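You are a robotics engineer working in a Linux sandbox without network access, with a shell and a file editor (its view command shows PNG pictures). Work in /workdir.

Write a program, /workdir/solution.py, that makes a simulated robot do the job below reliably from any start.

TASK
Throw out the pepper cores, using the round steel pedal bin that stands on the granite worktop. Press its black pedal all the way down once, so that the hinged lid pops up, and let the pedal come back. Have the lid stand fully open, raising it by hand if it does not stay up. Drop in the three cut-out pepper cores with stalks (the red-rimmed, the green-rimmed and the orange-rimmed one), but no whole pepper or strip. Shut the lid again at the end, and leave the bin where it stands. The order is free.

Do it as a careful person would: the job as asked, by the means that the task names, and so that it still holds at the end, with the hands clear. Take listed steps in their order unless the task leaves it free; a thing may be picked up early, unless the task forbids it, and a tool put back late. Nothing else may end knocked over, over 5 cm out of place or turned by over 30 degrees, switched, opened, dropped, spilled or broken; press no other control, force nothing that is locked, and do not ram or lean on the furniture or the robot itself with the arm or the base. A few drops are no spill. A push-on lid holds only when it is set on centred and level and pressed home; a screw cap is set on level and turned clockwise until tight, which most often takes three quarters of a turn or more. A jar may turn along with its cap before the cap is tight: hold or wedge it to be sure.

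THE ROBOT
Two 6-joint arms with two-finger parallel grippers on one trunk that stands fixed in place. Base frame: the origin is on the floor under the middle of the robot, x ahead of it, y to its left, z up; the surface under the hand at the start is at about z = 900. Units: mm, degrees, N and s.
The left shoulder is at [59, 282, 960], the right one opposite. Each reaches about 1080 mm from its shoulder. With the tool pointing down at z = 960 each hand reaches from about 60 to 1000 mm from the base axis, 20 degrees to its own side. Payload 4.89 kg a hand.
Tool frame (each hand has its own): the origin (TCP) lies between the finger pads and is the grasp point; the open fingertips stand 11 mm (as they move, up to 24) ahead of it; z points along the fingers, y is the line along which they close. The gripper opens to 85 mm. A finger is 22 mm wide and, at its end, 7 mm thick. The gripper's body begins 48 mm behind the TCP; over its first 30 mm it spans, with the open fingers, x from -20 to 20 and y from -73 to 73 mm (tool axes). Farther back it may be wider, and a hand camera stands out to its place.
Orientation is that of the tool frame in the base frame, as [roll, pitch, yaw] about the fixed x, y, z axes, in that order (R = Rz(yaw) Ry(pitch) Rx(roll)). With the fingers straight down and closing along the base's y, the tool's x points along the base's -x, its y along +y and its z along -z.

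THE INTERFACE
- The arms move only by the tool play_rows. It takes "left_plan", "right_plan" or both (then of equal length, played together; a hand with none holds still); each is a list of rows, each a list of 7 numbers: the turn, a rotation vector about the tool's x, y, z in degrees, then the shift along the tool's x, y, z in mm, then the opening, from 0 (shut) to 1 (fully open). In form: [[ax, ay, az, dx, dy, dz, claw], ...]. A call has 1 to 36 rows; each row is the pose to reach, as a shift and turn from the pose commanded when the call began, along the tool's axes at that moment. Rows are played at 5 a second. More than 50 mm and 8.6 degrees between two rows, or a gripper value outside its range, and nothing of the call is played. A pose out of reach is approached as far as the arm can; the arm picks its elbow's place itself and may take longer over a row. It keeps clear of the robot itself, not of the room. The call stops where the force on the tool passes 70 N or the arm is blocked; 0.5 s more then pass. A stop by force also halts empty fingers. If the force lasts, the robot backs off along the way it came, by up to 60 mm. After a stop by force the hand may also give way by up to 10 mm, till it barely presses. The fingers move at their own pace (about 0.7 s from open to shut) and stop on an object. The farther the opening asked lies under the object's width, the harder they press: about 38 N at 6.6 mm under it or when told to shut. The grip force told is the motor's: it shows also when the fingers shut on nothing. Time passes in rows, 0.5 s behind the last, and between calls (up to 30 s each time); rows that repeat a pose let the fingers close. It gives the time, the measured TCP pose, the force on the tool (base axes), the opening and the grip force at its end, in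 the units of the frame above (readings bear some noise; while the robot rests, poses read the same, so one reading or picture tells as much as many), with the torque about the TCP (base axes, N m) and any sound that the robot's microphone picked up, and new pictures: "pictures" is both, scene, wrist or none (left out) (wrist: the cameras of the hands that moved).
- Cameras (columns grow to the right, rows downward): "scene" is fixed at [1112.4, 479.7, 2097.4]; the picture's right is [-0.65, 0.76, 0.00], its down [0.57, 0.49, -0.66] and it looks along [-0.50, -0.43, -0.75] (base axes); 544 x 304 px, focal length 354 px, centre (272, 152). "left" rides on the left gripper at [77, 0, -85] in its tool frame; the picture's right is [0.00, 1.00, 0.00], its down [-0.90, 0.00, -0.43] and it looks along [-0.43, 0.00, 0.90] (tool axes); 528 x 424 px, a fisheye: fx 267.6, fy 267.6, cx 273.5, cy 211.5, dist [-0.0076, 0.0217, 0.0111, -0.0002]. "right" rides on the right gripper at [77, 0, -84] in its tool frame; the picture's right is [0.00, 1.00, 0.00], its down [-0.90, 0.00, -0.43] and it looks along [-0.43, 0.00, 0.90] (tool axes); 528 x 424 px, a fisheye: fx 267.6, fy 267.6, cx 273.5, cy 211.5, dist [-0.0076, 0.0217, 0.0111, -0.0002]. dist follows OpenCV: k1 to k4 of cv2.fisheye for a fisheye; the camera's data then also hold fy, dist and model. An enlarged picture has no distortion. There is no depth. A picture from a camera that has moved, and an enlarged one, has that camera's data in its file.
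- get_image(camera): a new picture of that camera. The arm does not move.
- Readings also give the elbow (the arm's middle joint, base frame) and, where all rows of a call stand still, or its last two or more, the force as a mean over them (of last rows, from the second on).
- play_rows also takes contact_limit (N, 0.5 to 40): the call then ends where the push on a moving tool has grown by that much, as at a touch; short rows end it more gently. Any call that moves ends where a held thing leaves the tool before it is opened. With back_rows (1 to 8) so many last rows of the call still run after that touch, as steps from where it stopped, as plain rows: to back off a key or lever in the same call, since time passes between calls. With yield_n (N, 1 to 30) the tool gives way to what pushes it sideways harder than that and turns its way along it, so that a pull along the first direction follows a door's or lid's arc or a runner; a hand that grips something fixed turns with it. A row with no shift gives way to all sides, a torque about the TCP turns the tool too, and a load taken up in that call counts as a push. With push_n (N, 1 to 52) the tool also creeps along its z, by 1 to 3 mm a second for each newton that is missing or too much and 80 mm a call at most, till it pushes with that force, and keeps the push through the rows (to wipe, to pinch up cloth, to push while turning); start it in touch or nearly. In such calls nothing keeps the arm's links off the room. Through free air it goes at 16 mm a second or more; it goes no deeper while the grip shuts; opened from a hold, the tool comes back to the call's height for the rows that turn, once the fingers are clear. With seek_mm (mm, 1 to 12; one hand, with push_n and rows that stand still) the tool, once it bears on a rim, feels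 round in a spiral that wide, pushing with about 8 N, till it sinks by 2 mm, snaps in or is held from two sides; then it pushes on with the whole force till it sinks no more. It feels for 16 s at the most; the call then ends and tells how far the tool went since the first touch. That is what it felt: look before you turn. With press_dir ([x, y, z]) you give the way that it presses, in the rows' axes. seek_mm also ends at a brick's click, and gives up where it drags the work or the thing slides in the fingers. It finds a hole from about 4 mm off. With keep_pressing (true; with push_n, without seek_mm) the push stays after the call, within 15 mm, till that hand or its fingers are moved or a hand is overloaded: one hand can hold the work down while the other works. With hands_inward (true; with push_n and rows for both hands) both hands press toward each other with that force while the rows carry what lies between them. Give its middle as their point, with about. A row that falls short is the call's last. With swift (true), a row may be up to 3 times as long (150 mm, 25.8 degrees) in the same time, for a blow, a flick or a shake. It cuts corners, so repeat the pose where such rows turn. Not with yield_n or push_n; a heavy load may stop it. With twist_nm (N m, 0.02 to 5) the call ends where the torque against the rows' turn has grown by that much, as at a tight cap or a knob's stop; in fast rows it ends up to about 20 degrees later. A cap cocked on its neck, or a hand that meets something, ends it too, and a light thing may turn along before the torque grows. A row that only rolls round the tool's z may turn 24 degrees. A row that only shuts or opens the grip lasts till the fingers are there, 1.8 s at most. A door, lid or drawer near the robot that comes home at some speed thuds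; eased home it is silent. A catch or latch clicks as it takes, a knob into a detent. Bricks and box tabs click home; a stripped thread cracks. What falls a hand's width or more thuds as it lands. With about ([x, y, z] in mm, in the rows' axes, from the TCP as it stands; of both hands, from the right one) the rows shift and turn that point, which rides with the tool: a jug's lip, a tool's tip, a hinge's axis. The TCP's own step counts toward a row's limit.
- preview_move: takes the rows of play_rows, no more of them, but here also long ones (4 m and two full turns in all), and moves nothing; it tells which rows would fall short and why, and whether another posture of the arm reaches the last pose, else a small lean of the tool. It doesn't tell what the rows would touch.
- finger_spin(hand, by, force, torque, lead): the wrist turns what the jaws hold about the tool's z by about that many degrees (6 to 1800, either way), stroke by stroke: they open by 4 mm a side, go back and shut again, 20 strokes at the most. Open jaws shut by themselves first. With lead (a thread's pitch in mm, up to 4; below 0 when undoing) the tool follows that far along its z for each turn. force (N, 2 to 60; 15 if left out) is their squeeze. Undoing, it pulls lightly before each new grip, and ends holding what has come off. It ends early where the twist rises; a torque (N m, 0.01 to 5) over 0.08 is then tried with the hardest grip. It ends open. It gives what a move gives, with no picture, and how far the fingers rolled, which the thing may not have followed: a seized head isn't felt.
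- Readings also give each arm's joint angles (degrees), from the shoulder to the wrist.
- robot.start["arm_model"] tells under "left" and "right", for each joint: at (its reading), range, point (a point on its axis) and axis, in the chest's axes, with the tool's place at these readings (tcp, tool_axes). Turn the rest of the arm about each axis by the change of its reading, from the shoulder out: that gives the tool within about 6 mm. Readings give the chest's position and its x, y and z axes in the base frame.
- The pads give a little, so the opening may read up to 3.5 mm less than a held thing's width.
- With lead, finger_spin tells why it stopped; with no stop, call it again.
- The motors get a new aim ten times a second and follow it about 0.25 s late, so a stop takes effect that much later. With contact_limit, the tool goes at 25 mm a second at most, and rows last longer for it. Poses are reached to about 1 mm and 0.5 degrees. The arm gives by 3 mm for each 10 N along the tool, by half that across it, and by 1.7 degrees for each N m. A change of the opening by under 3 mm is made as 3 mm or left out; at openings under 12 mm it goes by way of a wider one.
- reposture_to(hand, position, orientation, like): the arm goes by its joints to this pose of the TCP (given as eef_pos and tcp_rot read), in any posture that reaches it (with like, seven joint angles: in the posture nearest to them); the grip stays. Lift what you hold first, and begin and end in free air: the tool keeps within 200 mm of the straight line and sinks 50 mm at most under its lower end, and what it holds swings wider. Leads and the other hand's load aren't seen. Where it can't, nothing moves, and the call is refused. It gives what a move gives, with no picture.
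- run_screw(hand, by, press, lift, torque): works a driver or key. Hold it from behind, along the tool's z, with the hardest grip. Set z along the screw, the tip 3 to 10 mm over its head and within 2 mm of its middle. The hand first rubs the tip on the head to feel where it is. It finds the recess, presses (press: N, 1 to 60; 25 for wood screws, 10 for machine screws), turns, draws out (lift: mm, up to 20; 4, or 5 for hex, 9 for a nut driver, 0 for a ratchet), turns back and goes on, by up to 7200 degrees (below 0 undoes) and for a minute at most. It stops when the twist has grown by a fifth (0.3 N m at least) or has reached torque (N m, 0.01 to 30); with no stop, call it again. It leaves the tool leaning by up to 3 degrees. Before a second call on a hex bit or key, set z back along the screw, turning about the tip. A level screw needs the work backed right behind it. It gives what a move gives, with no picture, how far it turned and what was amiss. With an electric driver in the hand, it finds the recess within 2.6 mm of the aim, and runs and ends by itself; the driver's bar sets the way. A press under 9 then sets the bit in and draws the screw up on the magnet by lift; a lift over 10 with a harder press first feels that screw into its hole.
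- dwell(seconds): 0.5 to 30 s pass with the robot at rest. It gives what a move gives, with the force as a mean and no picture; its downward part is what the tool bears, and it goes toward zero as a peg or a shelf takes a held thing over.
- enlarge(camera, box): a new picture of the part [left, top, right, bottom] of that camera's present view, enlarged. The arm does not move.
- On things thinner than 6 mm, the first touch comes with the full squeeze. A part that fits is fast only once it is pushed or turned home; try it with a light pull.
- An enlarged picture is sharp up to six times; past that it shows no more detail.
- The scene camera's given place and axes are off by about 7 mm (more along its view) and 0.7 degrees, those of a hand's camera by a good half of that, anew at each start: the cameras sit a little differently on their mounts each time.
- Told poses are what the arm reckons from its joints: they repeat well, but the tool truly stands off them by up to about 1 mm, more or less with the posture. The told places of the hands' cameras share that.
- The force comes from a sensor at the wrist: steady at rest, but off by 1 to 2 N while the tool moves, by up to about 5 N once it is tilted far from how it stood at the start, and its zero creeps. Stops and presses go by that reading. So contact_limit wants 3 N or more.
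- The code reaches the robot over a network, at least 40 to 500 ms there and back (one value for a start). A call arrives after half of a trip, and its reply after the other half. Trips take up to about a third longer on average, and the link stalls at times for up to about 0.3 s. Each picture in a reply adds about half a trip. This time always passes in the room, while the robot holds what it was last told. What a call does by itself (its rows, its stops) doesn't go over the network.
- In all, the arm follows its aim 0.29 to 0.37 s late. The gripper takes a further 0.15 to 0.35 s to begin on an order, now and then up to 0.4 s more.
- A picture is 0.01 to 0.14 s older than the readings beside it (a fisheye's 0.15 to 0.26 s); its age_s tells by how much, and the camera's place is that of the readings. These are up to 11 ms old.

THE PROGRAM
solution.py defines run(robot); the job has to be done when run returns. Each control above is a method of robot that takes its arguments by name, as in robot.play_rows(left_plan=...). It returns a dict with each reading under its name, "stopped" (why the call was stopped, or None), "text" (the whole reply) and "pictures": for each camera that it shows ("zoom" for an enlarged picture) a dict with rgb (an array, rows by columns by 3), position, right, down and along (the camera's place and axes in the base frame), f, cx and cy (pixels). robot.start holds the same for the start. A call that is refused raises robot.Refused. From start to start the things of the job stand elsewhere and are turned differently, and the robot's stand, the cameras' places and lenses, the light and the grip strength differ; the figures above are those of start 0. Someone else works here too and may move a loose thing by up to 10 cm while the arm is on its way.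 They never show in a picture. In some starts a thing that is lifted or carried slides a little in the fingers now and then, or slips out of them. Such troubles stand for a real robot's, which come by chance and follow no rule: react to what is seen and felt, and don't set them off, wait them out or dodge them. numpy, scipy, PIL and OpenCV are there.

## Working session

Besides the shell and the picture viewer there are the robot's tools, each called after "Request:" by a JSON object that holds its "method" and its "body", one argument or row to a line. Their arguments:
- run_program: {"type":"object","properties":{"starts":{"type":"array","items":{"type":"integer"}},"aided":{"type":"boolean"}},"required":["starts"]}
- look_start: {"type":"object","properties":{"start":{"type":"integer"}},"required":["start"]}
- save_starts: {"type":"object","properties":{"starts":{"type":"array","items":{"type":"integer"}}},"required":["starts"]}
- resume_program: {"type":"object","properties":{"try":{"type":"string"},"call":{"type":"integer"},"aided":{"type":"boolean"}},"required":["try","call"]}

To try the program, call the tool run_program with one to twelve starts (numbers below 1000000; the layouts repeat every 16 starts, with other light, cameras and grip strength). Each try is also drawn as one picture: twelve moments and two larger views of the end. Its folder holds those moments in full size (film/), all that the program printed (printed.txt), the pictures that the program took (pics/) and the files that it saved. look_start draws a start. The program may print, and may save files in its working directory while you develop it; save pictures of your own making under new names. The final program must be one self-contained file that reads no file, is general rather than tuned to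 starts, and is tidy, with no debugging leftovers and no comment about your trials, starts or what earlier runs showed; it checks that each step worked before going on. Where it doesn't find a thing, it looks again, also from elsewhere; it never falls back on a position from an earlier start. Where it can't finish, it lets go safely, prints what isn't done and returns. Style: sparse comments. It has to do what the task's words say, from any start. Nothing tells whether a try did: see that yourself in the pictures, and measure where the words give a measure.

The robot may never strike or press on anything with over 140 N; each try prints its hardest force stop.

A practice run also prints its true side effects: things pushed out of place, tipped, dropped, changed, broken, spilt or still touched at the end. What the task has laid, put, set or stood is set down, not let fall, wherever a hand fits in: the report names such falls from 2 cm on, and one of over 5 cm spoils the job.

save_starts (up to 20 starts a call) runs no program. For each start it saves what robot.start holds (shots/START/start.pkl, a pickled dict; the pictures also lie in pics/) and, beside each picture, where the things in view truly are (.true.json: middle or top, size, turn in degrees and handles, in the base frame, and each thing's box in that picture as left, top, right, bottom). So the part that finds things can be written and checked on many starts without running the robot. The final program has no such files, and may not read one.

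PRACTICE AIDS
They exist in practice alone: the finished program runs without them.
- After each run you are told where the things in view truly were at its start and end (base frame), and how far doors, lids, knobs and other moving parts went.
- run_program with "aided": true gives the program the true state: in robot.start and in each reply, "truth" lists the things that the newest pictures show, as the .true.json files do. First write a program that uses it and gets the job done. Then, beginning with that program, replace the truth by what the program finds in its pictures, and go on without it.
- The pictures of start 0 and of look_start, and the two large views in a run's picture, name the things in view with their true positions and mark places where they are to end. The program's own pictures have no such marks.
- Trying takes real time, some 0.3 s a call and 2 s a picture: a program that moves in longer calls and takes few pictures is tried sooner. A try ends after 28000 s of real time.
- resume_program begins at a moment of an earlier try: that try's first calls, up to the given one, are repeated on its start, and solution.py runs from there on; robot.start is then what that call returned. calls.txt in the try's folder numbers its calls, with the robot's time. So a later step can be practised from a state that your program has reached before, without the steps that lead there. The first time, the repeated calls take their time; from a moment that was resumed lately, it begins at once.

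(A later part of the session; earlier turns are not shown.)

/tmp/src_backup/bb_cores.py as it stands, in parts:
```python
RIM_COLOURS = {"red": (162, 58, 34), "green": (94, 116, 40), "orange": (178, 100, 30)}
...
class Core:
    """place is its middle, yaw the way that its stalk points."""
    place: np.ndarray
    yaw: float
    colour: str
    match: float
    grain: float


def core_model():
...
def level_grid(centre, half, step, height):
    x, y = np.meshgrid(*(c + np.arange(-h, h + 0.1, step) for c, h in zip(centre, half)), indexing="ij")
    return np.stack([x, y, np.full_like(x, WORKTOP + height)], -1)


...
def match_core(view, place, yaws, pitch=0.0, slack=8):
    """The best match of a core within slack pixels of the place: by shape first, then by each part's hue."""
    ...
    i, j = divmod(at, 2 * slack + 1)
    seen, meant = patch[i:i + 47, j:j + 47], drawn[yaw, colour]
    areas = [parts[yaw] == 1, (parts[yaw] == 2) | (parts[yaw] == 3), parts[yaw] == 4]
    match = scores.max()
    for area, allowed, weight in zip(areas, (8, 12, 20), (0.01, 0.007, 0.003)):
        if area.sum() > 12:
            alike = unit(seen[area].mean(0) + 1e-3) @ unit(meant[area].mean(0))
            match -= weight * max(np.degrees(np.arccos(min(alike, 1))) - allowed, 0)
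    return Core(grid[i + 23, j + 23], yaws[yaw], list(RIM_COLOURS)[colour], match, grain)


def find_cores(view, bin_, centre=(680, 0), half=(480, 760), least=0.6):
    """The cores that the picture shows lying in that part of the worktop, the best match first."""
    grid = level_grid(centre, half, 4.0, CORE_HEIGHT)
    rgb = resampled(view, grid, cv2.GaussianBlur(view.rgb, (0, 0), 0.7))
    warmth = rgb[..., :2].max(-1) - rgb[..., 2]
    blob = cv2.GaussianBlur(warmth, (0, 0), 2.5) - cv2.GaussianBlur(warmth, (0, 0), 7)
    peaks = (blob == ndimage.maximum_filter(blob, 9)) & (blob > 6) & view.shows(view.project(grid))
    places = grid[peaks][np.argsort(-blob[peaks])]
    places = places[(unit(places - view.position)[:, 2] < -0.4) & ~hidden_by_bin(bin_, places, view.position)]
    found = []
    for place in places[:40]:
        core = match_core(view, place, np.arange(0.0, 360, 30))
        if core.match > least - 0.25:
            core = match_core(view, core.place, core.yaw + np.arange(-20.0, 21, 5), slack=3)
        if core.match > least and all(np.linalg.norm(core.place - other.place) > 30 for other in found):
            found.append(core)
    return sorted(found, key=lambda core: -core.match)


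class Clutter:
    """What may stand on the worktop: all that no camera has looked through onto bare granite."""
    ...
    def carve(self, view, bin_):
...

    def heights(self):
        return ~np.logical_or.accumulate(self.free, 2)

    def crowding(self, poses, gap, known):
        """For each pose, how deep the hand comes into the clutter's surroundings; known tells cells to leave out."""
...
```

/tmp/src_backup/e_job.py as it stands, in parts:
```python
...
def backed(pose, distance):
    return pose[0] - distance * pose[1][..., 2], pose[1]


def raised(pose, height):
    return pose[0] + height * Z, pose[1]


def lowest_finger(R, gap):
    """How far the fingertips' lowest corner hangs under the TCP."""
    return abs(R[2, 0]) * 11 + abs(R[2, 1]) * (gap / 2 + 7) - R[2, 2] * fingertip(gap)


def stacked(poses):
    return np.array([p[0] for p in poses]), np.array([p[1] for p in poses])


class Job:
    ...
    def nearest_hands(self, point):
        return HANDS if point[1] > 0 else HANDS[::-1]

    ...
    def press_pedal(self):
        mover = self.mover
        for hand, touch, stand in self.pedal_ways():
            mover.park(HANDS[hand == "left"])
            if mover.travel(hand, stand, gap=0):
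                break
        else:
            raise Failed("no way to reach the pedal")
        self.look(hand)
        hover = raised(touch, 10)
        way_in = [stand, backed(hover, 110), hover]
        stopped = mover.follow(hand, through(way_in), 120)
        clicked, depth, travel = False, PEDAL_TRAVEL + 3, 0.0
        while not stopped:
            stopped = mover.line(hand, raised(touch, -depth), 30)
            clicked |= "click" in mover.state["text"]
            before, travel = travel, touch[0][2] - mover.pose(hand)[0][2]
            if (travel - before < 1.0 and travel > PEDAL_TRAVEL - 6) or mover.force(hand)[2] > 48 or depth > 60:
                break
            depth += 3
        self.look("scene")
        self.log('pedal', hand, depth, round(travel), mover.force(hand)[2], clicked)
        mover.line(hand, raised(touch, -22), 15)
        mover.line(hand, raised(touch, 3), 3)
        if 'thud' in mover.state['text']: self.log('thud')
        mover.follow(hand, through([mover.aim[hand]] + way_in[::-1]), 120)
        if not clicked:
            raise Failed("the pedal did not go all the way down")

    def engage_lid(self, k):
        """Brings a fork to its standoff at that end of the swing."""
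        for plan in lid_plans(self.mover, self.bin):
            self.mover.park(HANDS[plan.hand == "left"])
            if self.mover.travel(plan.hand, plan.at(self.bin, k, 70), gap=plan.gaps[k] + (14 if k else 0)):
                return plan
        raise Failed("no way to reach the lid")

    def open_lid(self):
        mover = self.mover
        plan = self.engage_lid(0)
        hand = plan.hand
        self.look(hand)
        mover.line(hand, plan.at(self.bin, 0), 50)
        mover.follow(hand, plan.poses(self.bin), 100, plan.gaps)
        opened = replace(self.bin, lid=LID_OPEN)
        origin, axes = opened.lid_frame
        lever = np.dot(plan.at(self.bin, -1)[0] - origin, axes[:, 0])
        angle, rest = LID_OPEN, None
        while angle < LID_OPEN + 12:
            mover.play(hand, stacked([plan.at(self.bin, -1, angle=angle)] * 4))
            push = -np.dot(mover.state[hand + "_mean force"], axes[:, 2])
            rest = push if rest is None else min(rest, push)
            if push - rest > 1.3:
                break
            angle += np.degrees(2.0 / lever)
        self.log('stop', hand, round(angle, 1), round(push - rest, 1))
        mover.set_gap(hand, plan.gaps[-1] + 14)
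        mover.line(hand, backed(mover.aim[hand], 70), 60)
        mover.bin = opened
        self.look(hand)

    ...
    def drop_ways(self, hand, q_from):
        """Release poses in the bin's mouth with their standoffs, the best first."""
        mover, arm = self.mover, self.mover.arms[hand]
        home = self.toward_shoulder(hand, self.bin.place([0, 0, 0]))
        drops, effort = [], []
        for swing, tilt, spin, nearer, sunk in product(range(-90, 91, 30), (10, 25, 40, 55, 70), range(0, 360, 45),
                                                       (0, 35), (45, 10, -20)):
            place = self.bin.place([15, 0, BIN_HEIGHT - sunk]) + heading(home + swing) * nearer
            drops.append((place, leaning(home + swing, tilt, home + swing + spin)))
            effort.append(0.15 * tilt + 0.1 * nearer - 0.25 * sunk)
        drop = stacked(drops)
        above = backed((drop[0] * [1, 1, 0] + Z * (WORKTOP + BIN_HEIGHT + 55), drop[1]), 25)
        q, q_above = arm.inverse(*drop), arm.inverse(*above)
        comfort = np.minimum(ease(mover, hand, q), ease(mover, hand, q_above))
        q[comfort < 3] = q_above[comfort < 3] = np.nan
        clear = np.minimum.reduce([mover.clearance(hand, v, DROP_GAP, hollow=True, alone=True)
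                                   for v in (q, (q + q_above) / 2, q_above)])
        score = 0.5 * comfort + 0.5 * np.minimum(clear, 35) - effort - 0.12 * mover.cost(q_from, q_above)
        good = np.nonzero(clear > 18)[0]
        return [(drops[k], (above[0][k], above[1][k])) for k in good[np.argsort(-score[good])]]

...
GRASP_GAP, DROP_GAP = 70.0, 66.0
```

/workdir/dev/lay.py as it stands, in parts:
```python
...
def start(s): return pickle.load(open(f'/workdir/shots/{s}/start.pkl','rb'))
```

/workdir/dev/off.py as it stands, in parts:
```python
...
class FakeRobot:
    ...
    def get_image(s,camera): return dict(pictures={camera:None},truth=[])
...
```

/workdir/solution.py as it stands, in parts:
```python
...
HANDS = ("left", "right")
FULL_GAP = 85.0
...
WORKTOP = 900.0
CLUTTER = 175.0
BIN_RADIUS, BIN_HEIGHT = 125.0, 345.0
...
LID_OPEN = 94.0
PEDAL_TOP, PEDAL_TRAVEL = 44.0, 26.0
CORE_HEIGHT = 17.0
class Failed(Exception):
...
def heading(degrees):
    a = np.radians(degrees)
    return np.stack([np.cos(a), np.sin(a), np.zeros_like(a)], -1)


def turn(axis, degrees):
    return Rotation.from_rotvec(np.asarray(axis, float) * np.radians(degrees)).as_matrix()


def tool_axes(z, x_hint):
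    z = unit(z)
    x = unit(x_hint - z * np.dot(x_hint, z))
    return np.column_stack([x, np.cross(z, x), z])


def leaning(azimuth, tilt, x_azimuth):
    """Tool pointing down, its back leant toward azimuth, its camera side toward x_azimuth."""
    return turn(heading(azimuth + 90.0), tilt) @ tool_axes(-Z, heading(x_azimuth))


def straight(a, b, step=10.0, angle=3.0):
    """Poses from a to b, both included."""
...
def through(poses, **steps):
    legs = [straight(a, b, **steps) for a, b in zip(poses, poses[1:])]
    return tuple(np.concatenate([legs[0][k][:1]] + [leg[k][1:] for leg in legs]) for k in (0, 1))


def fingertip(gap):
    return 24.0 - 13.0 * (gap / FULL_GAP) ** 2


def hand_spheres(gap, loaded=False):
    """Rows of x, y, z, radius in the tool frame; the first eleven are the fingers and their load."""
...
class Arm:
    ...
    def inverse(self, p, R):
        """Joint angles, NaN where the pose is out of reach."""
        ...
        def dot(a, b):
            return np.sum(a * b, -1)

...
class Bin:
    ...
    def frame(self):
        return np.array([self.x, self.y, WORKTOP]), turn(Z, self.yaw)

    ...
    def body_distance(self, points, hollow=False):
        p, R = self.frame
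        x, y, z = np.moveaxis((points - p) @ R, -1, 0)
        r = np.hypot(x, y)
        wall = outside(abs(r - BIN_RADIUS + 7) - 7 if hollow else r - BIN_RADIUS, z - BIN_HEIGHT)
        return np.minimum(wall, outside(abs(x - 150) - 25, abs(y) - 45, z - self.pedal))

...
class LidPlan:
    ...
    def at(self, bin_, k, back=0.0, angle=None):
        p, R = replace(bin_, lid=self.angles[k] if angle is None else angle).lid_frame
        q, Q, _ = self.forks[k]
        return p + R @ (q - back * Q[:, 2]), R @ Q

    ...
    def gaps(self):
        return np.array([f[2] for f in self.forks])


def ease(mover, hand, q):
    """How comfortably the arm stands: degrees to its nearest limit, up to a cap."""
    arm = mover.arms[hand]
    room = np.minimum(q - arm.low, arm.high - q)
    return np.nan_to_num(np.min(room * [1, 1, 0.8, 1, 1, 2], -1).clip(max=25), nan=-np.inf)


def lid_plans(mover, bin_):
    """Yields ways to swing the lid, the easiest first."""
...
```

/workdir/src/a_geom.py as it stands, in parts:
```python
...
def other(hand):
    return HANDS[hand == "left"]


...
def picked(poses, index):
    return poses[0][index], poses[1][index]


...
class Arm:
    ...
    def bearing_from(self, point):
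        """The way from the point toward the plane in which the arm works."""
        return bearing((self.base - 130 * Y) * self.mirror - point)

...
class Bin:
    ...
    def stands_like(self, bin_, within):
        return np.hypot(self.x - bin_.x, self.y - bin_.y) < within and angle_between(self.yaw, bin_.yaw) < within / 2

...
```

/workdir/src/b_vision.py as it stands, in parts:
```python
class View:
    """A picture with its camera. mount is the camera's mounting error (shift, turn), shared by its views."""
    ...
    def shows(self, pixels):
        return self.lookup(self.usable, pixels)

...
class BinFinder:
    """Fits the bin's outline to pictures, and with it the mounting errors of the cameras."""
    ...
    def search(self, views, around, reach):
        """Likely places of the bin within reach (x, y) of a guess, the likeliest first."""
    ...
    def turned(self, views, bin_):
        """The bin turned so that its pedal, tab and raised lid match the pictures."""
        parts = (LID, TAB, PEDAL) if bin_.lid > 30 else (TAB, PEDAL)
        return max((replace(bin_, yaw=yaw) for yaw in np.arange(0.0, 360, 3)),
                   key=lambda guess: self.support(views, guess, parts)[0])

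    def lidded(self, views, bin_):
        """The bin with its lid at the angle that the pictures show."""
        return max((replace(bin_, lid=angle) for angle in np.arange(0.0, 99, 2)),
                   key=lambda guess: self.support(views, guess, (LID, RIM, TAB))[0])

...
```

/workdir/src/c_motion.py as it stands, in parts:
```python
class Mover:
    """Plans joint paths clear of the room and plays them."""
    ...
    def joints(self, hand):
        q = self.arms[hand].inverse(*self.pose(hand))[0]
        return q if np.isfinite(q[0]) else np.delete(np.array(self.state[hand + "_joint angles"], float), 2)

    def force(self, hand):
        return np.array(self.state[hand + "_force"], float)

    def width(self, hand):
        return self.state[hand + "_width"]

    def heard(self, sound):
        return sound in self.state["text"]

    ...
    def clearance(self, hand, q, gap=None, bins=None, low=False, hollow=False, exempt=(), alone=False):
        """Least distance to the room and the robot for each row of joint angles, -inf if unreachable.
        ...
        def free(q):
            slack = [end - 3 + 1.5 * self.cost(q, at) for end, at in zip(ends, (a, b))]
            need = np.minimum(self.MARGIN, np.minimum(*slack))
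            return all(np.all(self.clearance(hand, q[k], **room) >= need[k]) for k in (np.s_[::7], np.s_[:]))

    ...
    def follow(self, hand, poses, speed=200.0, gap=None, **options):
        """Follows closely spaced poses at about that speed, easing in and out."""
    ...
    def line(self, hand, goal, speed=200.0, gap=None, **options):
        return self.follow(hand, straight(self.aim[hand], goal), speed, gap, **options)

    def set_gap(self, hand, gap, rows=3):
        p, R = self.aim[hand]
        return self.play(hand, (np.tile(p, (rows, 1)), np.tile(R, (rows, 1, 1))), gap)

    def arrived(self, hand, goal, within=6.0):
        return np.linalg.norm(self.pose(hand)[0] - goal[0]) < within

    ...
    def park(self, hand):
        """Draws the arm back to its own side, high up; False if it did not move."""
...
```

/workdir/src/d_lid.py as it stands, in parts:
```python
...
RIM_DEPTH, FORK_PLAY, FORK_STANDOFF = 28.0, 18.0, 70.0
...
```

```bash
cd /workdir && python3 - <<'E'
p='src/bb_cores.py'; s=open(p).read()
old=s[s.index('    def heights'):]
new='''    def crowding(self, stages, gap, known):
        """For each way, how deep the hand comes into the clutter's surroundings, summed over its stages.

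        known tells which places on the worktop to leave out.
        """
        bare = np.argwhere(ndimage.binary_opening(self.free[:, :, 0], iterations=2))
        worktop = np.zeros(self.free.shape[:2], np.uint8)
        if len(bare):
            cv2.fillConvexPoly(worktop, cv2.convexHull(np.int32(bare[:, ::-1])), 1)
        counted = (worktop > 0) & ~known(self.cells[:, :, 0])
        filled = ndimage.binary_opening(~np.logical_or.accumulate(self.free, 2) & counted[..., None], np.ones((2, 2, 1)))
        if not filled.any():
            return np.zeros(len(stages[0][0]))
        room = (ndimage.distance_transform_edt(~filled) - ndimage.distance_transform_edt(filled)) * self.STEP
        spheres, total = hand_spheres(gap), 0.0
        for p, R in stages:
            index = (p[:, None] + spheres[:, :3] @ R.transpose(0, 2, 1) - self.CORNER) / self.STEP
            distance = ndimage.map_coordinates(room, np.moveaxis(index, -1, 0), order=1, mode="nearest")
            distance += np.maximum(index[..., 2] - room.shape[2] + 1, 0) * self.STEP
            depth = np.maximum(spheres[:, 3] + 20 - distance, 0)
            total = total + 0.5 * depth.max(1) + 0.05 * depth.sum(1)
        return total
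'''
s=s.replace(old,new)
s=s.replace('''    grain: float

''','''
    def off(self, place):
        return np.linalg.norm((place - self.place)[..., :2], axis=-1)

''')
s=s.replace('list(RIM_COLOURS)[colour], match, grain)','list(RIM_COLOURS)[colour], match)')
s=s.replace('all(np.linalg.norm(core.place - other.place) > 30 for other in found)','all(core.off(known.place) > 30 for known in found)')
open(p,'w').write(s)
E
cat > src/e_scout.py <<'E'


CAMERA = np.array([77.0, 0.0, -85.0])
LIKELY, SURE = 0.55, 0.6


def viewpoint(target, azimuth, elevation, distance, roll):
    """Tool pose whose camera sees the target from that side, clear of the fingers."""
    away = heading(azimuth) * np.cos(np.radians(elevation)) + Z * np.sin(np.radians(elevation))
    R = tool_axes(-away, -Z) @ turn(Z, roll) @ turn(Y, 14)
    return target + away * distance - R @ CAMERA, R


class Scout:
    """Takes the pictures and keeps what they tell about the bin, the cores and the clutter."""

    def __init__(self, mover):
        self.mover = mover
        self.finder = BinFinder()
        self.clutter = Clutter()
        self.sightings = []

    def look(self, camera):
        picture = self.mover.robot.get_image(camera=camera)["pictures"][camera]
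        spheres = [np.column_stack([centres[0], radii]) for centres, radii, _ in map(self.mover.spheres, HANDS)]
        return View(picture, camera, self.finder.mounts[camera], np.vstack(spheres))

    def note(self, views):
        """Takes in what the views show of the worktop; returns the cores in them."""
        cores = []
        for view in views:
            self.clutter.carve(view, self.mover.bin)
            cores += find_cores(view, self.mover.bin, least=LIKELY)
        self.sightings += cores
        return cores

    def forget(self, place):
        self.sightings = [core for core in self.sightings if core.off(place) > 45]

    def best_fit(self, views, guesses):
        return max((self.finder.fit(views, guess, parts=BODY) for guess in guesses), key=lambda fit: fit[1])

    def find_bin(self):
        """Looks the worktop over from above the bin's height, from new places until the bin is seen."""
        mover = self.mover
        for x, y, outward in ((400, 282, 0), (480, 250, -15), (400, 450, 20), (600, 300, 0)):
            for hand in HANDS:
                side, (p, R) = mover.arms[hand].side, mover.pose(hand)
                high = np.array([x, side * y, WORKTOP + 570]), leaning(180 + side * outward, 25, 180 + side * outward)
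                lifted = p + np.array([-40, 0, 90]) * (p[2] < high[0][2] - 90), R
                if mover.follow(hand, through([(p, R), lifted, high])):
                    raise Failed("the hands could not be raised")
            views = [self.look(camera) for camera in CAMERAS]
            found, quality = self.best_fit(views, self.finder.search(views, Bin(700, 0), (315, 630)))
            if quality > 0.45:
                mover.bin = found
                self.note(views + self.measure_bin())
                return
        raise Failed("the bin was not found")

    def bin_views(self, hand):
        """Pictures of the bin with the camera rolled different ways, so that its mounting error shows."""
        mover, arm = self.mover, self.mover.arms[hand]
        height, distance = (330, 480) if mover.bin.lid > 45 else (225, 400)
        target = mover.bin.place([0, 0, height])
        views = []
        for swing, elevation, roll in ((-35, 30, -90), (0, 50, 0), (35, 30, 90)):
            for farther, lower, share in product((0, -60, 60), (0, 12, 24), (1, 0.5, 0, 1.6)):
                azimuth = arm.bearing_from(target) + swing * share * arm.side
                pose = viewpoint(target, azimuth, elevation - lower, distance + farther, roll * arm.side)
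                if mover.clearance(hand, arm.inverse(*pose), alone=True)[0] > 45 and mover.travel(hand, pose):
                    views.append(self.look(hand))
                    break
        return views

    def measure_bin(self):
        """Measures the bin's place, turn and lid from close by; returns the views that it used."""
        mover, finder = self.mover, self.finder
        for _ in range(3):
            hand, far_hand = nearest_hands(mover.bin.frame[0])
            views = self.bin_views(hand) + [self.look(far_hand), self.look("scene")]
            guesses = [finder.lidded(views, mover.bin)] + finder.search(views, mover.bin, (105, 105))
            found = finder.lidded(views, finder.turned(views, self.best_fit(views, guesses)[0]))
            found, quality = finder.fit(views, found, (40, 40, 20, 3))
            if quality > 0.45:
                mover.bin = finder.fit(views, found, (40, 40, 20, 3), learn=True)[0]
                return views
        raise Failed("the bin could not be measured")

    def glance(self, hand):
        """Reads the lid's angle anew; False if the bin doesn't show where it was."""
        mover = self.mover
        views = [self.look(hand), self.look("scene")]
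        found, quality = self.finder.fit(views, self.finder.lidded(views, mover.bin), (10, 10, 5, 3))
        if quality < 0.42 or not found.stands_like(mover.bin, 7):
            return False
        mover.bin = replace(mover.bin, lid=found.lid)
        return True

    def read_lid(self, hand):
        if not self.glance(hand):
            self.measure_bin()
        return self.mover.bin.lid

    def bin_unchanged(self, hand):
        """Whether the bin and its lid are still as known; if so, the hand ends where it is now."""
        mover = self.mover
        before, pose = mover.bin, mover.aim[hand]
        self.read_lid(hand)
        if not mover.bin.stands_like(before, 5) or abs(mover.bin.lid - before.lid) > 6:
            return False
        return mover.arrived(hand, pose) or mover.travel(hand, pose)

    def hover_over(self, place):
        """Brings a hand's camera over that place on the worktop; returns the hand, or None."""
        mover, options = self.mover, []
        R = np.array([leaning(lean, tilt, spin) for tilt in (0, 15, 30, 45)
                      for lean in (range(0, 360, 45) if tilt else [0]) for spin in range(0, 360, 45)])
        z = R[:, :, 2]
        p = place - z * ((WORKTOP + CLUTTER + 50 - place[2]) / -z[:, 2:])
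        for rank, hand in enumerate(nearest_hands(place)):
            q = mover.arms[hand].inverse(p, R)
            good = (mover.clearance(hand, q, FULL_GAP, alone=True) > 25) & (mover.arms[hand].ease(q) > 3)
            cost = 0.6 * np.degrees(np.arccos(-z[:, 2].clip(-1))) + 0.15 * mover.cost(mover.joints(hand), q) + 15 * rank
            options += [(cost[k], hand, k) for k in np.nonzero(good)[0]]
        for _, hand, k in sorted(options)[:12]:
            if mover.travel(hand, (p[k], R[k]), gap=FULL_GAP):
                return hand
        return None

    def places_to_search(self):
        """Yields the places of sightings, the best first, and between them places all over the worktop."""
        visited = []

        def sighted():
            while self.sightings:
                core = max(self.sightings, key=lambda core: core.match)
                self.forget(core.place)
                if all(core.off(place) > 45 for place in visited):
                    visited.append(core.place)
                    yield core.place

        yield from sighted()
        for hand in HANDS:
            self.mover.park(hand)
        self.note([self.look(camera) for camera in CAMERAS])
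        yield from sighted()
        centre = self.mover.bin.place([0, 0, CORE_HEIGHT])
        grid = level_grid((640, 0), (260, 520), 260, CORE_HEIGHT).reshape(-1, 3)
        far = np.linalg.norm(grid - centre, axis=1)
        for place in [*(centre + 210 * heading(np.arange(0.0, 360, 60))), *grid[np.argsort(far)][np.sort(far) > 250]]:
            yield place
            yield from sighted()

    def next_core(self):
        """A core seen from close by, or None once the whole worktop has been searched."""
        for place in self.places_to_search():
            hand = self.hover_over(place)
            if hand:
                cores = [core for core in self.note([self.look(hand)]) if core.match > SURE and core.off(place) < 130]
                if cores:
                    return min(cores, key=lambda core: core.off(place))
        return None

    def core_now(self, hand, core):
        """The core as the hand's camera shows it now, or None if it no longer lies there."""
        view = self.look(hand)
        seen = match_core(view, core.place, core.yaw + np.arange(-20.0, 21, 5))
        if seen.match > 0.45 and seen.off(core.place) < 14:
            return seen
        self.note([view])
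        return None
E
cat > src/f_job.py <<'E'


def pedal_ways(mover, clutter):
    """Yields hand, touch pose and standoff for pressing the pedal with shut fingers, the best first."""
    bin_, touches, effort, options = mover.bin, [], [], []
    for across, lean, tilt, spin in product((0, -20, 20), range(-60, 61, 20), (18, 28, 40, 52), range(0, 360, 30)):
        R = leaning(bin_.yaw + lean, tilt, bin_.yaw + lean + spin)
        tip = bin_.place([154, across, PEDAL_TOP])
        touches.append((tip - R[:, 2] * fingertip(0) * [1, 1, 0] + lowest_finger(R, 0) * Z, R))
        effort.append(0.1 * abs(across) + 0.04 * abs(lean) + 0.15 * abs(tilt - 24) + 2 * abs(np.sin(np.radians(spin))))
    touch = stacked(touches)
    stands, bottom = raised(backed(touch, 110), 110), raised(touch, -PEDAL_TRAVEL - 4)
    effort += clutter.crowding([bottom, backed(touch, 55)], 0, lambda places: bin_.body_distance(places) < 20)
    swept = [replace(bin_, lid=angle, pedal=PEDAL_TOP - PEDAL_TRAVEL) for angle in (0, 25, 50, 70)]
    for hand, arm in mover.arms.items():
        q, above = arm.inverse(*bottom), arm.inverse(*stands)
        clear = np.minimum(mover.clearance(hand, q, 0, swept, low=True, exempt=(4,), alone=True),
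                           mover.clearance(hand, above, 0, alone=True))
        comfort = np.minimum(arm.ease(q), arm.ease(above))
        score = 0.5 * comfort + 0.4 * np.minimum(clear, 25) - effort - 0.02 * mover.cost(mover.joints(hand), above)
        options += [(-score[k], hand, k) for k in np.nonzero((clear > 10) & (comfort > 4))[0]]
    for _, hand, k in sorted(options)[:30]:
        yield hand, picked(touch, k), picked(stands, k)


def drop_ways(mover, hand):
    """Release poses in the bin's mouth with their standoffs, the best first."""
    arm, drops, effort = mover.arms[hand], [], []
    home = arm.bearing_from(mover.bin.frame[0])
    for swing, tilt, spin, nearer, sunk in product(range(-90, 91, 30), (10, 25, 40, 55, 70), range(0, 360, 45),
                                                   (0, 35), (45, 10, -20)):
        place = mover.bin.place([15, 0, BIN_HEIGHT - sunk]) + heading(home + swing) * nearer
        drops.append((place, leaning(home + swing, tilt, home + swing + spin)))
        effort.append(0.15 * tilt + 0.1 * nearer - 0.25 * sunk)
    drop = stacked(drops)
    stands = backed((drop[0] * [1, 1, 0] + Z * (WORKTOP + BIN_HEIGHT + 55), drop[1]), 25)
    q, above = arm.inverse(*drop), arm.inverse(*stands)
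    comfort = np.minimum(arm.ease(q), arm.ease(above))
    q[comfort < 3] = above[comfort < 3] = np.nan
    clear = np.minimum.reduce([mover.clearance(hand, v, DROP_GAP, hollow=True, alone=True)
                               for v in (q, (q + above) / 2, above)])
    score = 0.5 * comfort + 0.5 * np.minimum(clear, 35) - effort - 0.12 * mover.cost(mover.joints(hand), above)
    good = np.nonzero(clear > 18)[0]
    return [(picked(drop, k), picked(stands, k)) for k in good[np.argsort(-score[good])][:20]]


def grasp_ways(mover, clutter, core):
    """Yields hand, grasp pose and standoff for taking the core across its axis, the best first."""
    grasps, effort, options = [], [], []
    for off, flip, tilt in product((0, -15, 15, -30, 30, -45, 45), (0, 180), (0, 12, 24, 36)):
        for lean in range(0, 360, 45) if tilt else [0]:
            R = leaning(core.yaw + lean, tilt, core.yaw + off + flip)
            height = 3 + max(lowest_finger(R, gap) for gap in (25, 45, GRASP_GAP))
            grasps.append((core.place + R[:, 2] * (height - CORE_HEIGHT) / R[2, 2], R))
            effort.append(0.004 * off ** 2 + tilt * (0.15 + 0.3 * abs(np.sin(np.radians(lean)))))
    grasp = stacked(grasps)
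    stands = raised(backed(grasp, 100), 105)
    effort += clutter.crowding([grasp, backed(grasp, 50)], GRASP_GAP,
                               lambda places: (core.off(places) < 45) | (mover.bin.body_distance(places) < 20))
    for rank, hand in enumerate(nearest_hands(core.place)):
        if not drop_ways(mover, hand):
            continue
        arm = mover.arms[hand]
        q, above = arm.inverse(*grasp), arm.inverse(*stands)
        clear = np.minimum(mover.clearance(hand, q, GRASP_GAP, low=True, alone=True),
                           mover.clearance(hand, above, GRASP_GAP, alone=True))
        comfort = np.minimum(arm.ease(q), arm.ease(above))
        score = 0.3 * comfort + 0.5 * np.minimum(clear, 25) - effort - 3 * rank
        score -= 0.03 * mover.cost(mover.joints(hand), above)
        options += [(-score[k], hand, k) for k in np.nonzero((clear > 6) & (comfort > 3))[0]]
    for _, hand, k in sorted(options)[:20]:
        yield hand, picked(grasp, k), picked(stands, k)


class Job:
    def __init__(self, robot):
        self.mover = Mover(robot)
        self.scout = Scout(self.mover)

    @property
    def bin(self):
        return self.mover.bin

    def press_pedal(self):
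        mover = self.mover
        for _ in range(3):
            for hand, touch, stand in pedal_ways(mover, self.scout.clutter):
                way_in = [stand, backed(raised(touch, 10), 110), raised(touch, 10)]
                mover.park(other(hand))
                if mover.travel(hand, stand, [through(way_in + [raised(touch, -PEDAL_TRAVEL)])], gap=0):
                    break
            else:
                raise Failed("no way to reach the pedal")
            if not self.scout.bin_unchanged(hand):
                continue
            pressed = not mover.follow(hand, through(way_in), 120) and self.tread(hand, touch)
            mover.follow(hand, through([mover.aim[hand]] + way_in[::-1]), 120)
            self.scout.read_lid(hand)
            if pressed:
                return
            self.scout.measure_bin()
        raise Failed("the pedal did not go all the way down")

    def tread(self, hand, touch):
        """Presses until the pedal goes no farther and lets it up slowly; True if it reached its stop."""
        mover = self.mover
        clicked, travel = False, 0.0
        for depth in np.arange(PEDAL_TRAVEL + 3, 60, 3):
            stopped = mover.line(hand, raised(touch, -depth), 30)
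            clicked |= mover.heard("click")
            before, travel = travel, touch[0][2] - mover.pose(hand)[0][2]
            if stopped or mover.force(hand)[2] > 48 or (travel - before < 1 and travel > PEDAL_TRAVEL - 6):
                break
        # The lid sinks with the pedal and would slam shut on a quick release.
        mover.line(hand, raised(touch, -min(travel, PEDAL_TRAVEL - 4)), 15)
        mover.line(hand, raised(touch, 3), 3)
        return clicked

    def engage_lid(self):
        """Slips the open jaws over the lid's edge; returns the plan and the step of it at which the lid stands."""
        mover = self.mover
        for _ in range(4):
            for plan in lid_plans(mover, self.bin):
                hand, k = plan.hand, int(np.argmin(abs(plan.angles - self.bin.lid)))
                poses = plan.poses(self.bin)
                mover.park(other(hand))
                if mover.travel(hand, backed(picked(poses, k), FORK_STANDOFF),
                                [picked(poses, np.s_[k:]), picked(poses, np.s_[::-1])], gap=plan.gaps[k] + 14 * (k > 0)):
                    break
            else:
                raise Failed("no way to reach the lid")
            if self.scout.bin_unchanged(hand):
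                stand = mover.aim[hand]
                if not mover.line(hand, plan.at(self.bin, k), 25, contact_limit=6):
                    return plan, k
                mover.line(hand, stand, 60)
                self.scout.measure_bin()
        raise Failed("the jaws did not get round the lid")

    def leave_lid(self, hand, angle):
        """Draws the jaws off the lid; returns the angle at which the lid then stands."""
        self.mover.line(hand, backed(self.mover.aim[hand], FORK_STANDOFF), 60)
        self.mover.bin = replace(self.bin, lid=angle)
        return self.scout.read_lid(hand)

    def feel_lid_stop(self, plan):
        """Pushes the lid on in small steps until its stop is felt."""
        mover, hand = self.mover, plan.hand
        hinge, axes = replace(self.bin, lid=LID_OPEN).lid_frame
        lever = np.dot(plan.at(self.bin, -1)[0] - hinge, axes[:, 0])
        rest = np.inf
        for angle in np.arange(LID_OPEN, LID_OPEN + 12, np.degrees(2.0 / lever)):
            stopped = mover.play(hand, stacked([plan.at(self.bin, -1, angle)] * 4))
            push = -np.dot(mover.state[hand + "_mean force"], axes[:, 2])
            rest = min(rest, push)
            if stopped or push - rest > 1.3:
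                return

    def open_lid(self):
        mover = self.mover
        for _ in range(3):
            plan, k = self.engage_lid()
            hand, k = plan.hand, min(k, len(plan.angles) - 2)
            if not mover.follow(hand, picked(plan.poses(self.bin), np.s_[k:]), 100, plan.gaps[k:]):
                self.feel_lid_stop(plan)
            mover.set_gap(hand, mover.gap[hand] + 14)
            if self.leave_lid(hand, LID_OPEN) > LID_OPEN - 4:
                return
        raise Failed("the lid does not stay open")

    def shut_lid(self):
        mover = self.mover
        for _ in range(3):
            if self.bin.lid < 3:
                return
            plan, k = self.engage_lid()
            poses, k = plan.poses(self.bin), max(k, 4)
            for steps, speed in ((np.s_[k:2:-1], 100), (np.s_[3::-1], 10)):
                if mover.follow(plan.hand, picked(poses, steps), speed, plan.gaps[steps]):
                    break
            self.leave_lid(plan.hand, 0.0)
        if self.bin.lid >= 3:
            raise Failed("the lid stays ajar")

    def grip(self, hand):
        """Closes in small steps up to a light hold, since a hard squeeze crushes a core."""
        mover = self.mover
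        while mover.grip_force(hand) < 7 and mover.gap[hand] > 20:
            mover.set_gap(hand, min(mover.gap[hand] - 3.2, 62), 4)
        return mover.grip_force(hand) >= 7

    def pick(self, core):
        """Lifts the core; returns the hand that holds it and its way up, or None."""
        mover, scout = self.mover, self.scout
        for hand, grasp, stand in grasp_ways(mover, scout.clutter, core):
            if mover.travel(hand, stand, [through([stand, backed(grasp, 100), grasp])], gap=GRASP_GAP):
                break
        else:
            return None
        seen = scout.core_now(hand, core)
        if seen is None:
            return None
        grasp = grasp[0] + seen.place - core.place, grasp[1]
        way = [stand, backed(grasp, 100), backed(grasp, 45), grasp]
        held = (not mover.follow(hand, through(way[:2]), 150) and scout.core_now(hand, seen) is not None
                and not mover.line(hand, way[2], 100) and not mover.line(hand, grasp, 18, contact_limit=5)
                and self.grip(hand))
        if not held:
            mover.set_gap(hand, GRASP_GAP)
        mover.follow(hand, through([mover.aim[hand], way[1], stand]), 150)
        if held and mover.grip_force(hand) > 2 and self.grip(hand):
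            scout.forget(core.place)
            return hand, way
        return None

    def throw_out(self, hand):
        """Carries the held core into the bin's mouth and lets go; False if it was lost on the way."""
        mover = self.mover
        for _ in range(4):
            for drop, stand in drop_ways(mover, hand):
                path = mover.plan(hand, stand, [straight(stand, drop)])
                if path is not None:
                    break
            else:
                raise Failed("no way into the bin")
            ready = not mover.follow(hand, path) and self.scout.bin_unchanged(hand) and self.bin.lid > 85
            if ready and not mover.line(hand, drop, 100) and mover.grip_force(hand) > 2:
                mover.set_gap(hand, DROP_GAP, 6)
                mover.line(hand, stand, 120)
                return True
            if ready:
                mover.line(hand, stand, 120)
            if mover.grip_force(hand) <= 2:
                return False
        raise Failed("the core could not be brought into the bin")

    def clear_cores(self):
        mover, scout, thrown = self.mover, self.scout, 0
        for _ in range(12):
            core = scout.next_core()
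            if core is None:
                break
            lifted = self.pick(core)
            if lifted is None:
                continue
            hand, way = lifted
            mover.arms[hand].loaded = True
            try:
                thrown += self.throw_out(hand)
            finally:
                mover.arms[hand].loaded = False
            if thrown == 3:
                return
        raise Failed(f"{3 - thrown} of the cores were not seen to go into the bin")


def run(robot):
    job = Job(robot)
    job.scout.find_bin()
    job.press_pedal()
    job.open_lid()
    job.clear_cores()
    job.shut_lid()
    for hand in HANDS:
        job.mover.park(hand)
E
rm src/e_job.py
python3 - <<'E'
p='/workdir/src/c_motion.py'; s=open(p).read()
s=s.replace('''    def heard(self''','''    def grip_force(self, hand):
        return self.state[hand + "_grip_force"]

    def heard(self''')
open(p,'w').write(s)
E
cat > dev/x6.py <<'E'


_run = run


def run(robot):
    import json, time
    out = open('log.txt', 'w')
    holder = {}
    th = {t['name']: t for t in robot.start.get('truth', [])}
    rec = []

    def log(*a):
        print(holder['m'].state['time_s'], *a, file=out, flush=True)

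    def fmt(v):
        if isinstance(v, Bin):
            return 'Bin(%.1f %.1f %.1f lid %.1f)' % (v.x, v.y, v.yaw, v.lid)
        if isinstance(v, Core):
            return 'Core(%s %s %.0f m%.2f)' % (v.colour, np.round(v.place), v.yaw % 360, v.match)
        if isinstance(v, View):
            return 'V' + v.camera
        if isinstance(v, LidPlan):
            return 'plan ' + v.hand
        if isinstance(v, (tuple, list)):
            if len(v) == 2 and isinstance(v[1], np.ndarray) and v[1].shape == (3, 3):
                return 'pose%s z%s' % (np.round(v[0]), np.round(v[1][:, 2], 2))
            if len(v) == 2 and isinstance(v[1], np.ndarray):
                return 'poses'
            return '[' + ', '.join(fmt(x) for x in v) + ']'
        if isinstance(v, np.ndarray):
            return str(np.round(v, 1))
        if isinstance(v, float):
            return '%.2f' % v
        return str(v)

    def trace(cls, name, args=True):
        f = getattr(cls, name)

        def g(self, *a, **k):
            r = f(self, *a, **k)
            log(name, fmt(a) if args else '', '->', fmt(r))
            return r
        setattr(cls, name, g)

    init = Mover.__init__

    def minit(self, r):
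        init(self, r)
        holder['m'] = self
    Mover.__init__ = minit
    for n in ('note', 'measure_bin', 'glance', 'bin_unchanged', 'hover_over', 'next_core', 'core_now'):
        trace(Scout, n)
    for n in ('press_pedal', 'tread', 'engage_lid', 'leave_lid', 'grip', 'pick', 'throw_out'):
        trace(Job, n)
    trace(BinFinder, 'fit', False)
    trace(Mover, 'park')
    reaches = Mover.reaches

    def rr(self, *a):
        r = reaches(self, *a)
        if not r:
            log('!! no reach', a[0])
        return r
    Mover.reaches = rr
    play = Mover.play

    def pp(self, hand, poses, gap=None, **k):
        r = play(self, hand, poses, gap, **k)
        extra = [l for l in self.state['text'].split('\n') if not l.startswith(('left', 'right', 'chest', 'time'))]
        if r or extra:
            log('!! STOP' if r else '..', hand, self.pose(hand)[0], self.force(hand), self.width(hand), self.grip_force(hand), r or '', extra)
        return r
    Mover.play = pp
    look = Scout.look

    def ll(self, cam):
        v = look(self, cam)
        m = self.mover
        rec.append(dict(cam=cam, t=m.state['time_s'], mount=v.mount.tolist(), spheres=np.round(v.spheres).tolist(),
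                        bin=None if m.bin is None else [m.bin.x, m.bin.y, m.bin.yaw, m.bin.lid]))
        json.dump(rec, open('rec.json', 'w'))
        log('look', len(rec), cam)
        return v
    Scout.look = ll
    if '_hook' in globals():
        _hook(log)
    t0 = time.process_time()
    try:
        _run(robot)
    finally:
        log('cpu', round(time.process_time() - t0))
E
cat > dev/build.sh <<'E'
#!/bin/bash
cd /workdir
cat src/*.py > solution.py
for x in "$@"; do cat dev/$x >> solution.py; done
python3 -m py_compile solution.py && rm -rf __pycache__
E
dev/build.sh x6.py; python3 -m pyflakes solution.py 2>&1 | head
```

```text
python3.13: No module named pyflakes
```

Request:
{"method": "run_program", "body": {
  "starts": [34]
}}

```text
start 34: the program ran to its end; ended at 255 s after 146 calls; force stops 0; side effects: none; picture: runs/019_start34/film.png
truly, at the start (base frame, mm): pedal middle [630.0, 188.0, 939.0], turned to -0.0 degrees (shut 0.0, open 6.0); pedal bin lid middle [779.0, 190.0, 1263.0], turned to -0.0 degrees (shut 0.0, open 94.0); red pepper core middle [770.0, -154.0, 917.0], turned 36.0 degrees; green pepper core middle [907.0, -207.0, 918.0], turned -56.0 degrees; orange pepper core middle [765.0, 6.0, 917.0], turned 0.0 degrees; lid middle [585.0, -205.0, 959.0], turned -178.0 degrees; food box middle [585.0, -205.0, 930.0], turned -178.0 degrees; freezer bag middle [565.0, 100.0, 957.0]; lid middle [585.0, -85.0, 959.0], turned 178.0 degrees; green pepper strip middle [589.0, -378.0, 911.0], turned -98.0 degrees; green pepper strip middle [564.0, -396.0, 911.0], turned 104.0 degrees; dinner plate middle [600.0, -390.0, 910.0], turned 90.0 degrees; red pepper strip middle [615.0, -402.0, 911.0], turned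 99.0 degrees; red pepper strip middle [640.0, -394.0, 912.0], turned 78.0 degrees; spinner crank middle [330.0, -543.0, 1051.0], turned to 0.0 degrees (shut 0.0, open 360.0); kitchen scale middle [330.0, -250.0, 909.0], turned -180.0 degrees
truly, at the end (base frame, mm): pedal middle [630.0, 191.0, 939.0], turned to -0.0 degrees (shut 0.0, open 6.0); pedal bin lid middle [779.0, 191.0, 1263.0], turned to -0.0 degrees (shut 0.0, open 94.0); spinner crank middle [330.0, -543.0, 1051.0], turned to 0.0 degrees (shut 0.0, open 360.0); salad spinner lid middle [330.0, -550.0, 1030.0], turned 90.0 degrees
truly, parts that move: pedal turns from 0 (shut) to 6 (open) degrees: -0 at the start, -0 to 6.5 on the way, -0 at the end; pedal bin lid turns from 0 (shut) to 94 (open) degrees: -0 at the start, -0 to 94 on the way, -0 at the end; spinner crank turns from 0 (shut) to 360 (open) degrees: 0 at the start, 0 to 0 on the way, 0 at the end
```

```bash
cd /workdir && ls runs/019_start34 && cut -c1-230 runs/019_start34/log.txt | grep -v " look "
```

```text
calls.txt
film
film.png
log.txt
pics
printed.txt
rec.json
solution.py
5.0 fit  -> [Bin(780.7 191.1 12.6 lid 0.0), 0.66]
5.0 fit  -> [Bin(773.9 195.6 0.5 lid 0.0), 0.47]
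5.0 fit  -> [Bin(785.7 192.8 -12.8 lid 0.0), 0.61]
19.2 fit  -> [Bin(781.1 191.3 11.2 lid 0.0), 0.70]
19.2 fit  -> [Bin(781.1 191.3 11.2 lid 0.0), 0.70]
19.2 fit  -> [Bin(788.2 194.8 4.5 lid 0.0), 0.52]
19.2 fit  -> [Bin(765.1 210.2 1.8 lid 0.0), 0.33]
19.2 fit  -> [Bin(780.8 191.3 180.8 lid 0.1), 0.66]
19.2 fit  -> [Bin(780.8 191.3 180.8 lid 0.1), 0.66]
19.2 measure_bin [] -> [Vleft, Vleft, Vleft, Vright, Vscene]
19.2 note [[Vleft, Vright, Vscene, Vleft, Vleft, Vleft, Vright, Vscene]] -> [Core(red [ 772. -152.  917.] 40 m0.80), Core(orange [766.   6. 917.] 0 m0.78), Core(orange [766.   2. 917.] 350 m0.90), Core(red [ 772. -156.  917.] 30 m
29.4 park [right] -> True
32.6 fit  -> [Bin(780.1 190.3 180.4 lid 0.6), 0.63]
32.6 glance [left] -> True
32.6 bin_unchanged [left] -> True
38.7 .. left [621.6 218.6 945.9] [ 1.4 -2.1  9.6] 0.0 29.5  ['heard: click']
54.0 tread [left, pose[621. 219. 970.] z[ 0.24 -0.4  -0.88]] -> True
56.9 fit  -> [Bin(780.5 190.4 180.5 lid 1.0), 0.61]
56.9 glance [left] -> True
56.9 press_pedal [] -> None
56.9 park [right] -> False
61.7 fit  -> [Bin(781.7 189.5 179.8 lid 0.3), 0.69]
61.7 glance [left] -> True
61.7 bin_unchanged [left] -> True
66.3 engage_lid [] -> [plan left, 0]
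84.2 fit  -> [Bin(780.6 191.8 179.8 lid 93.8), 0.71]
84.2 glance [left] -> True
84.2 leave_lid [left, 94.00] -> 93.79
90.9 hover_over [[766.   2. 917.]] -> left
90.9 note [[Vleft]] -> [Core(orange [764.   6. 917.] 355 m0.84), Core(red [ 770. -154.  917.] 40 m0.82), Core(green [ 904. -206.  917.] 300 m0.58)]
90.9 next_core [] -> Core(orange [764.   6. 917.] 355 m0.84)
96.8 park [left] -> True
96.8 !! no reach right
100.9 core_now [right, Core(orange [764.   6. 917.] 355 m0.84)] -> Core(orange [764.   2. 917.] 350 m0.83)
102.9 core_now [right, Core(orange [764.   2. 917.] 350 m0.83)] -> Core(orange [764.   4. 917.] 355 m0.80)
124.7 grip [right] -> True
127.2 grip [right] -> True
127.2 pick [Core(orange [764.   6. 917.] 355 m0.84)] -> [right, [pose[ 727.  -25. 1131.] z[ 0.31  0.26 -0.91], pose[ 727.  -29. 1026.] z[ 0.31  0.26 -0.91], pose[744. -15. 975.] z[ 0.31  0.26 -0.91], pose[758.  -3. 934.] z[ 0.31  
131.7 fit  -> [Bin(778.7 193.2 180.1 lid 93.6), 0.64]
131.7 glance [right] -> True
131.7 bin_unchanged [right] -> True
136.6 .. right [ 750.3  160.  1265.3] [-1.1 -0.4  0.8] 66.4 0.0  ['heard: thud']
138.1 throw_out [right] -> True
141.8 hover_over [[ 908. -204.  917.]] -> right
141.8 note [[Vright]] -> [Core(green [ 904. -208.  917.] 300 m0.90), Core(red [ 770. -156.  917.] 35 m0.89)]
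141.8 next_core [] -> Core(green [ 904. -208.  917.] 300 m0.90)
146.1 core_now [right, Core(green [ 904. -208.  917.] 300 m0.90)] -> Core(green [ 906. -210.  917.] 300 m0.81)
148.2 core_now [right, Core(green [ 906. -210.  917.] 300 m0.81)] -> Core(green [ 904. -210.  917.] 295 m0.72)
168.0 grip [right] -> True
170.5 grip [right] -> True
170.5 pick [Core(green [ 904. -208.  917.] 300 m0.90)] -> [right, [pose[ 881. -202. 1133.] z[ 0.2  -0.05 -0.98], pose[ 883. -204. 1028.] z[ 0.2  -0.05 -0.98], pose[ 894. -207.  974.] z[ 0.2  -0.05 -0.98], pose[ 903. -209.  930.] z
174.7 fit  -> [Bin(778.5 193.5 180.1 lid 93.6), 0.62]
174.7 glance [right] -> True
174.7 bin_unchanged [right] -> True
179.6 .. right [ 751.1  159.7 1264.8] [-1.3 -0.9  0.7] 66.4 0.1  ['heard: thud']
181.2 throw_out [right] -> True
184.8 hover_over [[ 770. -156.  917.]] -> right
184.8 note [[Vright]] -> [Core(red [ 766. -154.  917.] 35 m0.88)]
184.8 next_core [] -> Core(red [ 766. -154.  917.] 35 m0.88)
187.2 core_now [right, Core(red [ 766. -154.  917.] 35 m0.88)] -> Core(red [ 768. -154.  917.] 35 m0.90)
189.2 core_now [right, Core(red [ 768. -154.  917.] 35 m0.90)] -> Core(red [ 768. -154.  917.] 35 m0.86)
207.6 !! STOP right [ 768.  -154.4  925.3] [ 0.3 -0.5  0.3] 41.7 0.0 stopped in row 4 (right hand): the held thing left the tool; the commanded pose is now the measured one ['stopped in row 4 (right hand): the held thing left the 
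209.3 grip [right] -> True
211.8 grip [right] -> True
211.8 pick [Core(red [ 766. -154.  917.] 35 m0.88)] -> [right, [pose[ 766. -154. 1131.] z[ 0.  0. -1.], pose[ 768. -154. 1026.] z[ 0.  0. -1.], pose[ 768. -154.  971.] z[ 0.  0. -1.], pose[ 768. -154.  926.] z[ 0.  0. -1.]]]
215.4 fit  -> [Bin(778.6 193.6 180.2 lid 93.6), 0.62]
215.4 glance [right] -> True
215.4 bin_unchanged [right] -> True
220.0 .. right [ 750.6  159.1 1264.1] [-1.3 -0.5  0.9] 66.1 0.0  ['heard: thud']
221.6 throw_out [right] -> True
226.3 park [right] -> True
230.1 fit  -> [Bin(782.0 192.1 179.8 lid 93.7), 0.76]
230.1 glance [left] -> True
230.1 bin_unchanged [left] -> True
234.7 engage_lid [] -> [plan left, 31]
248.4 fit  -> [Bin(780.8 191.2 179.0 lid 0.1), 0.69]
248.4 glance [left] -> True
248.4 leave_lid [left, 0.00] -> 0.07
254.5 park [left] -> True
254.5 park [right] -> False
254.5 cpu 20
```

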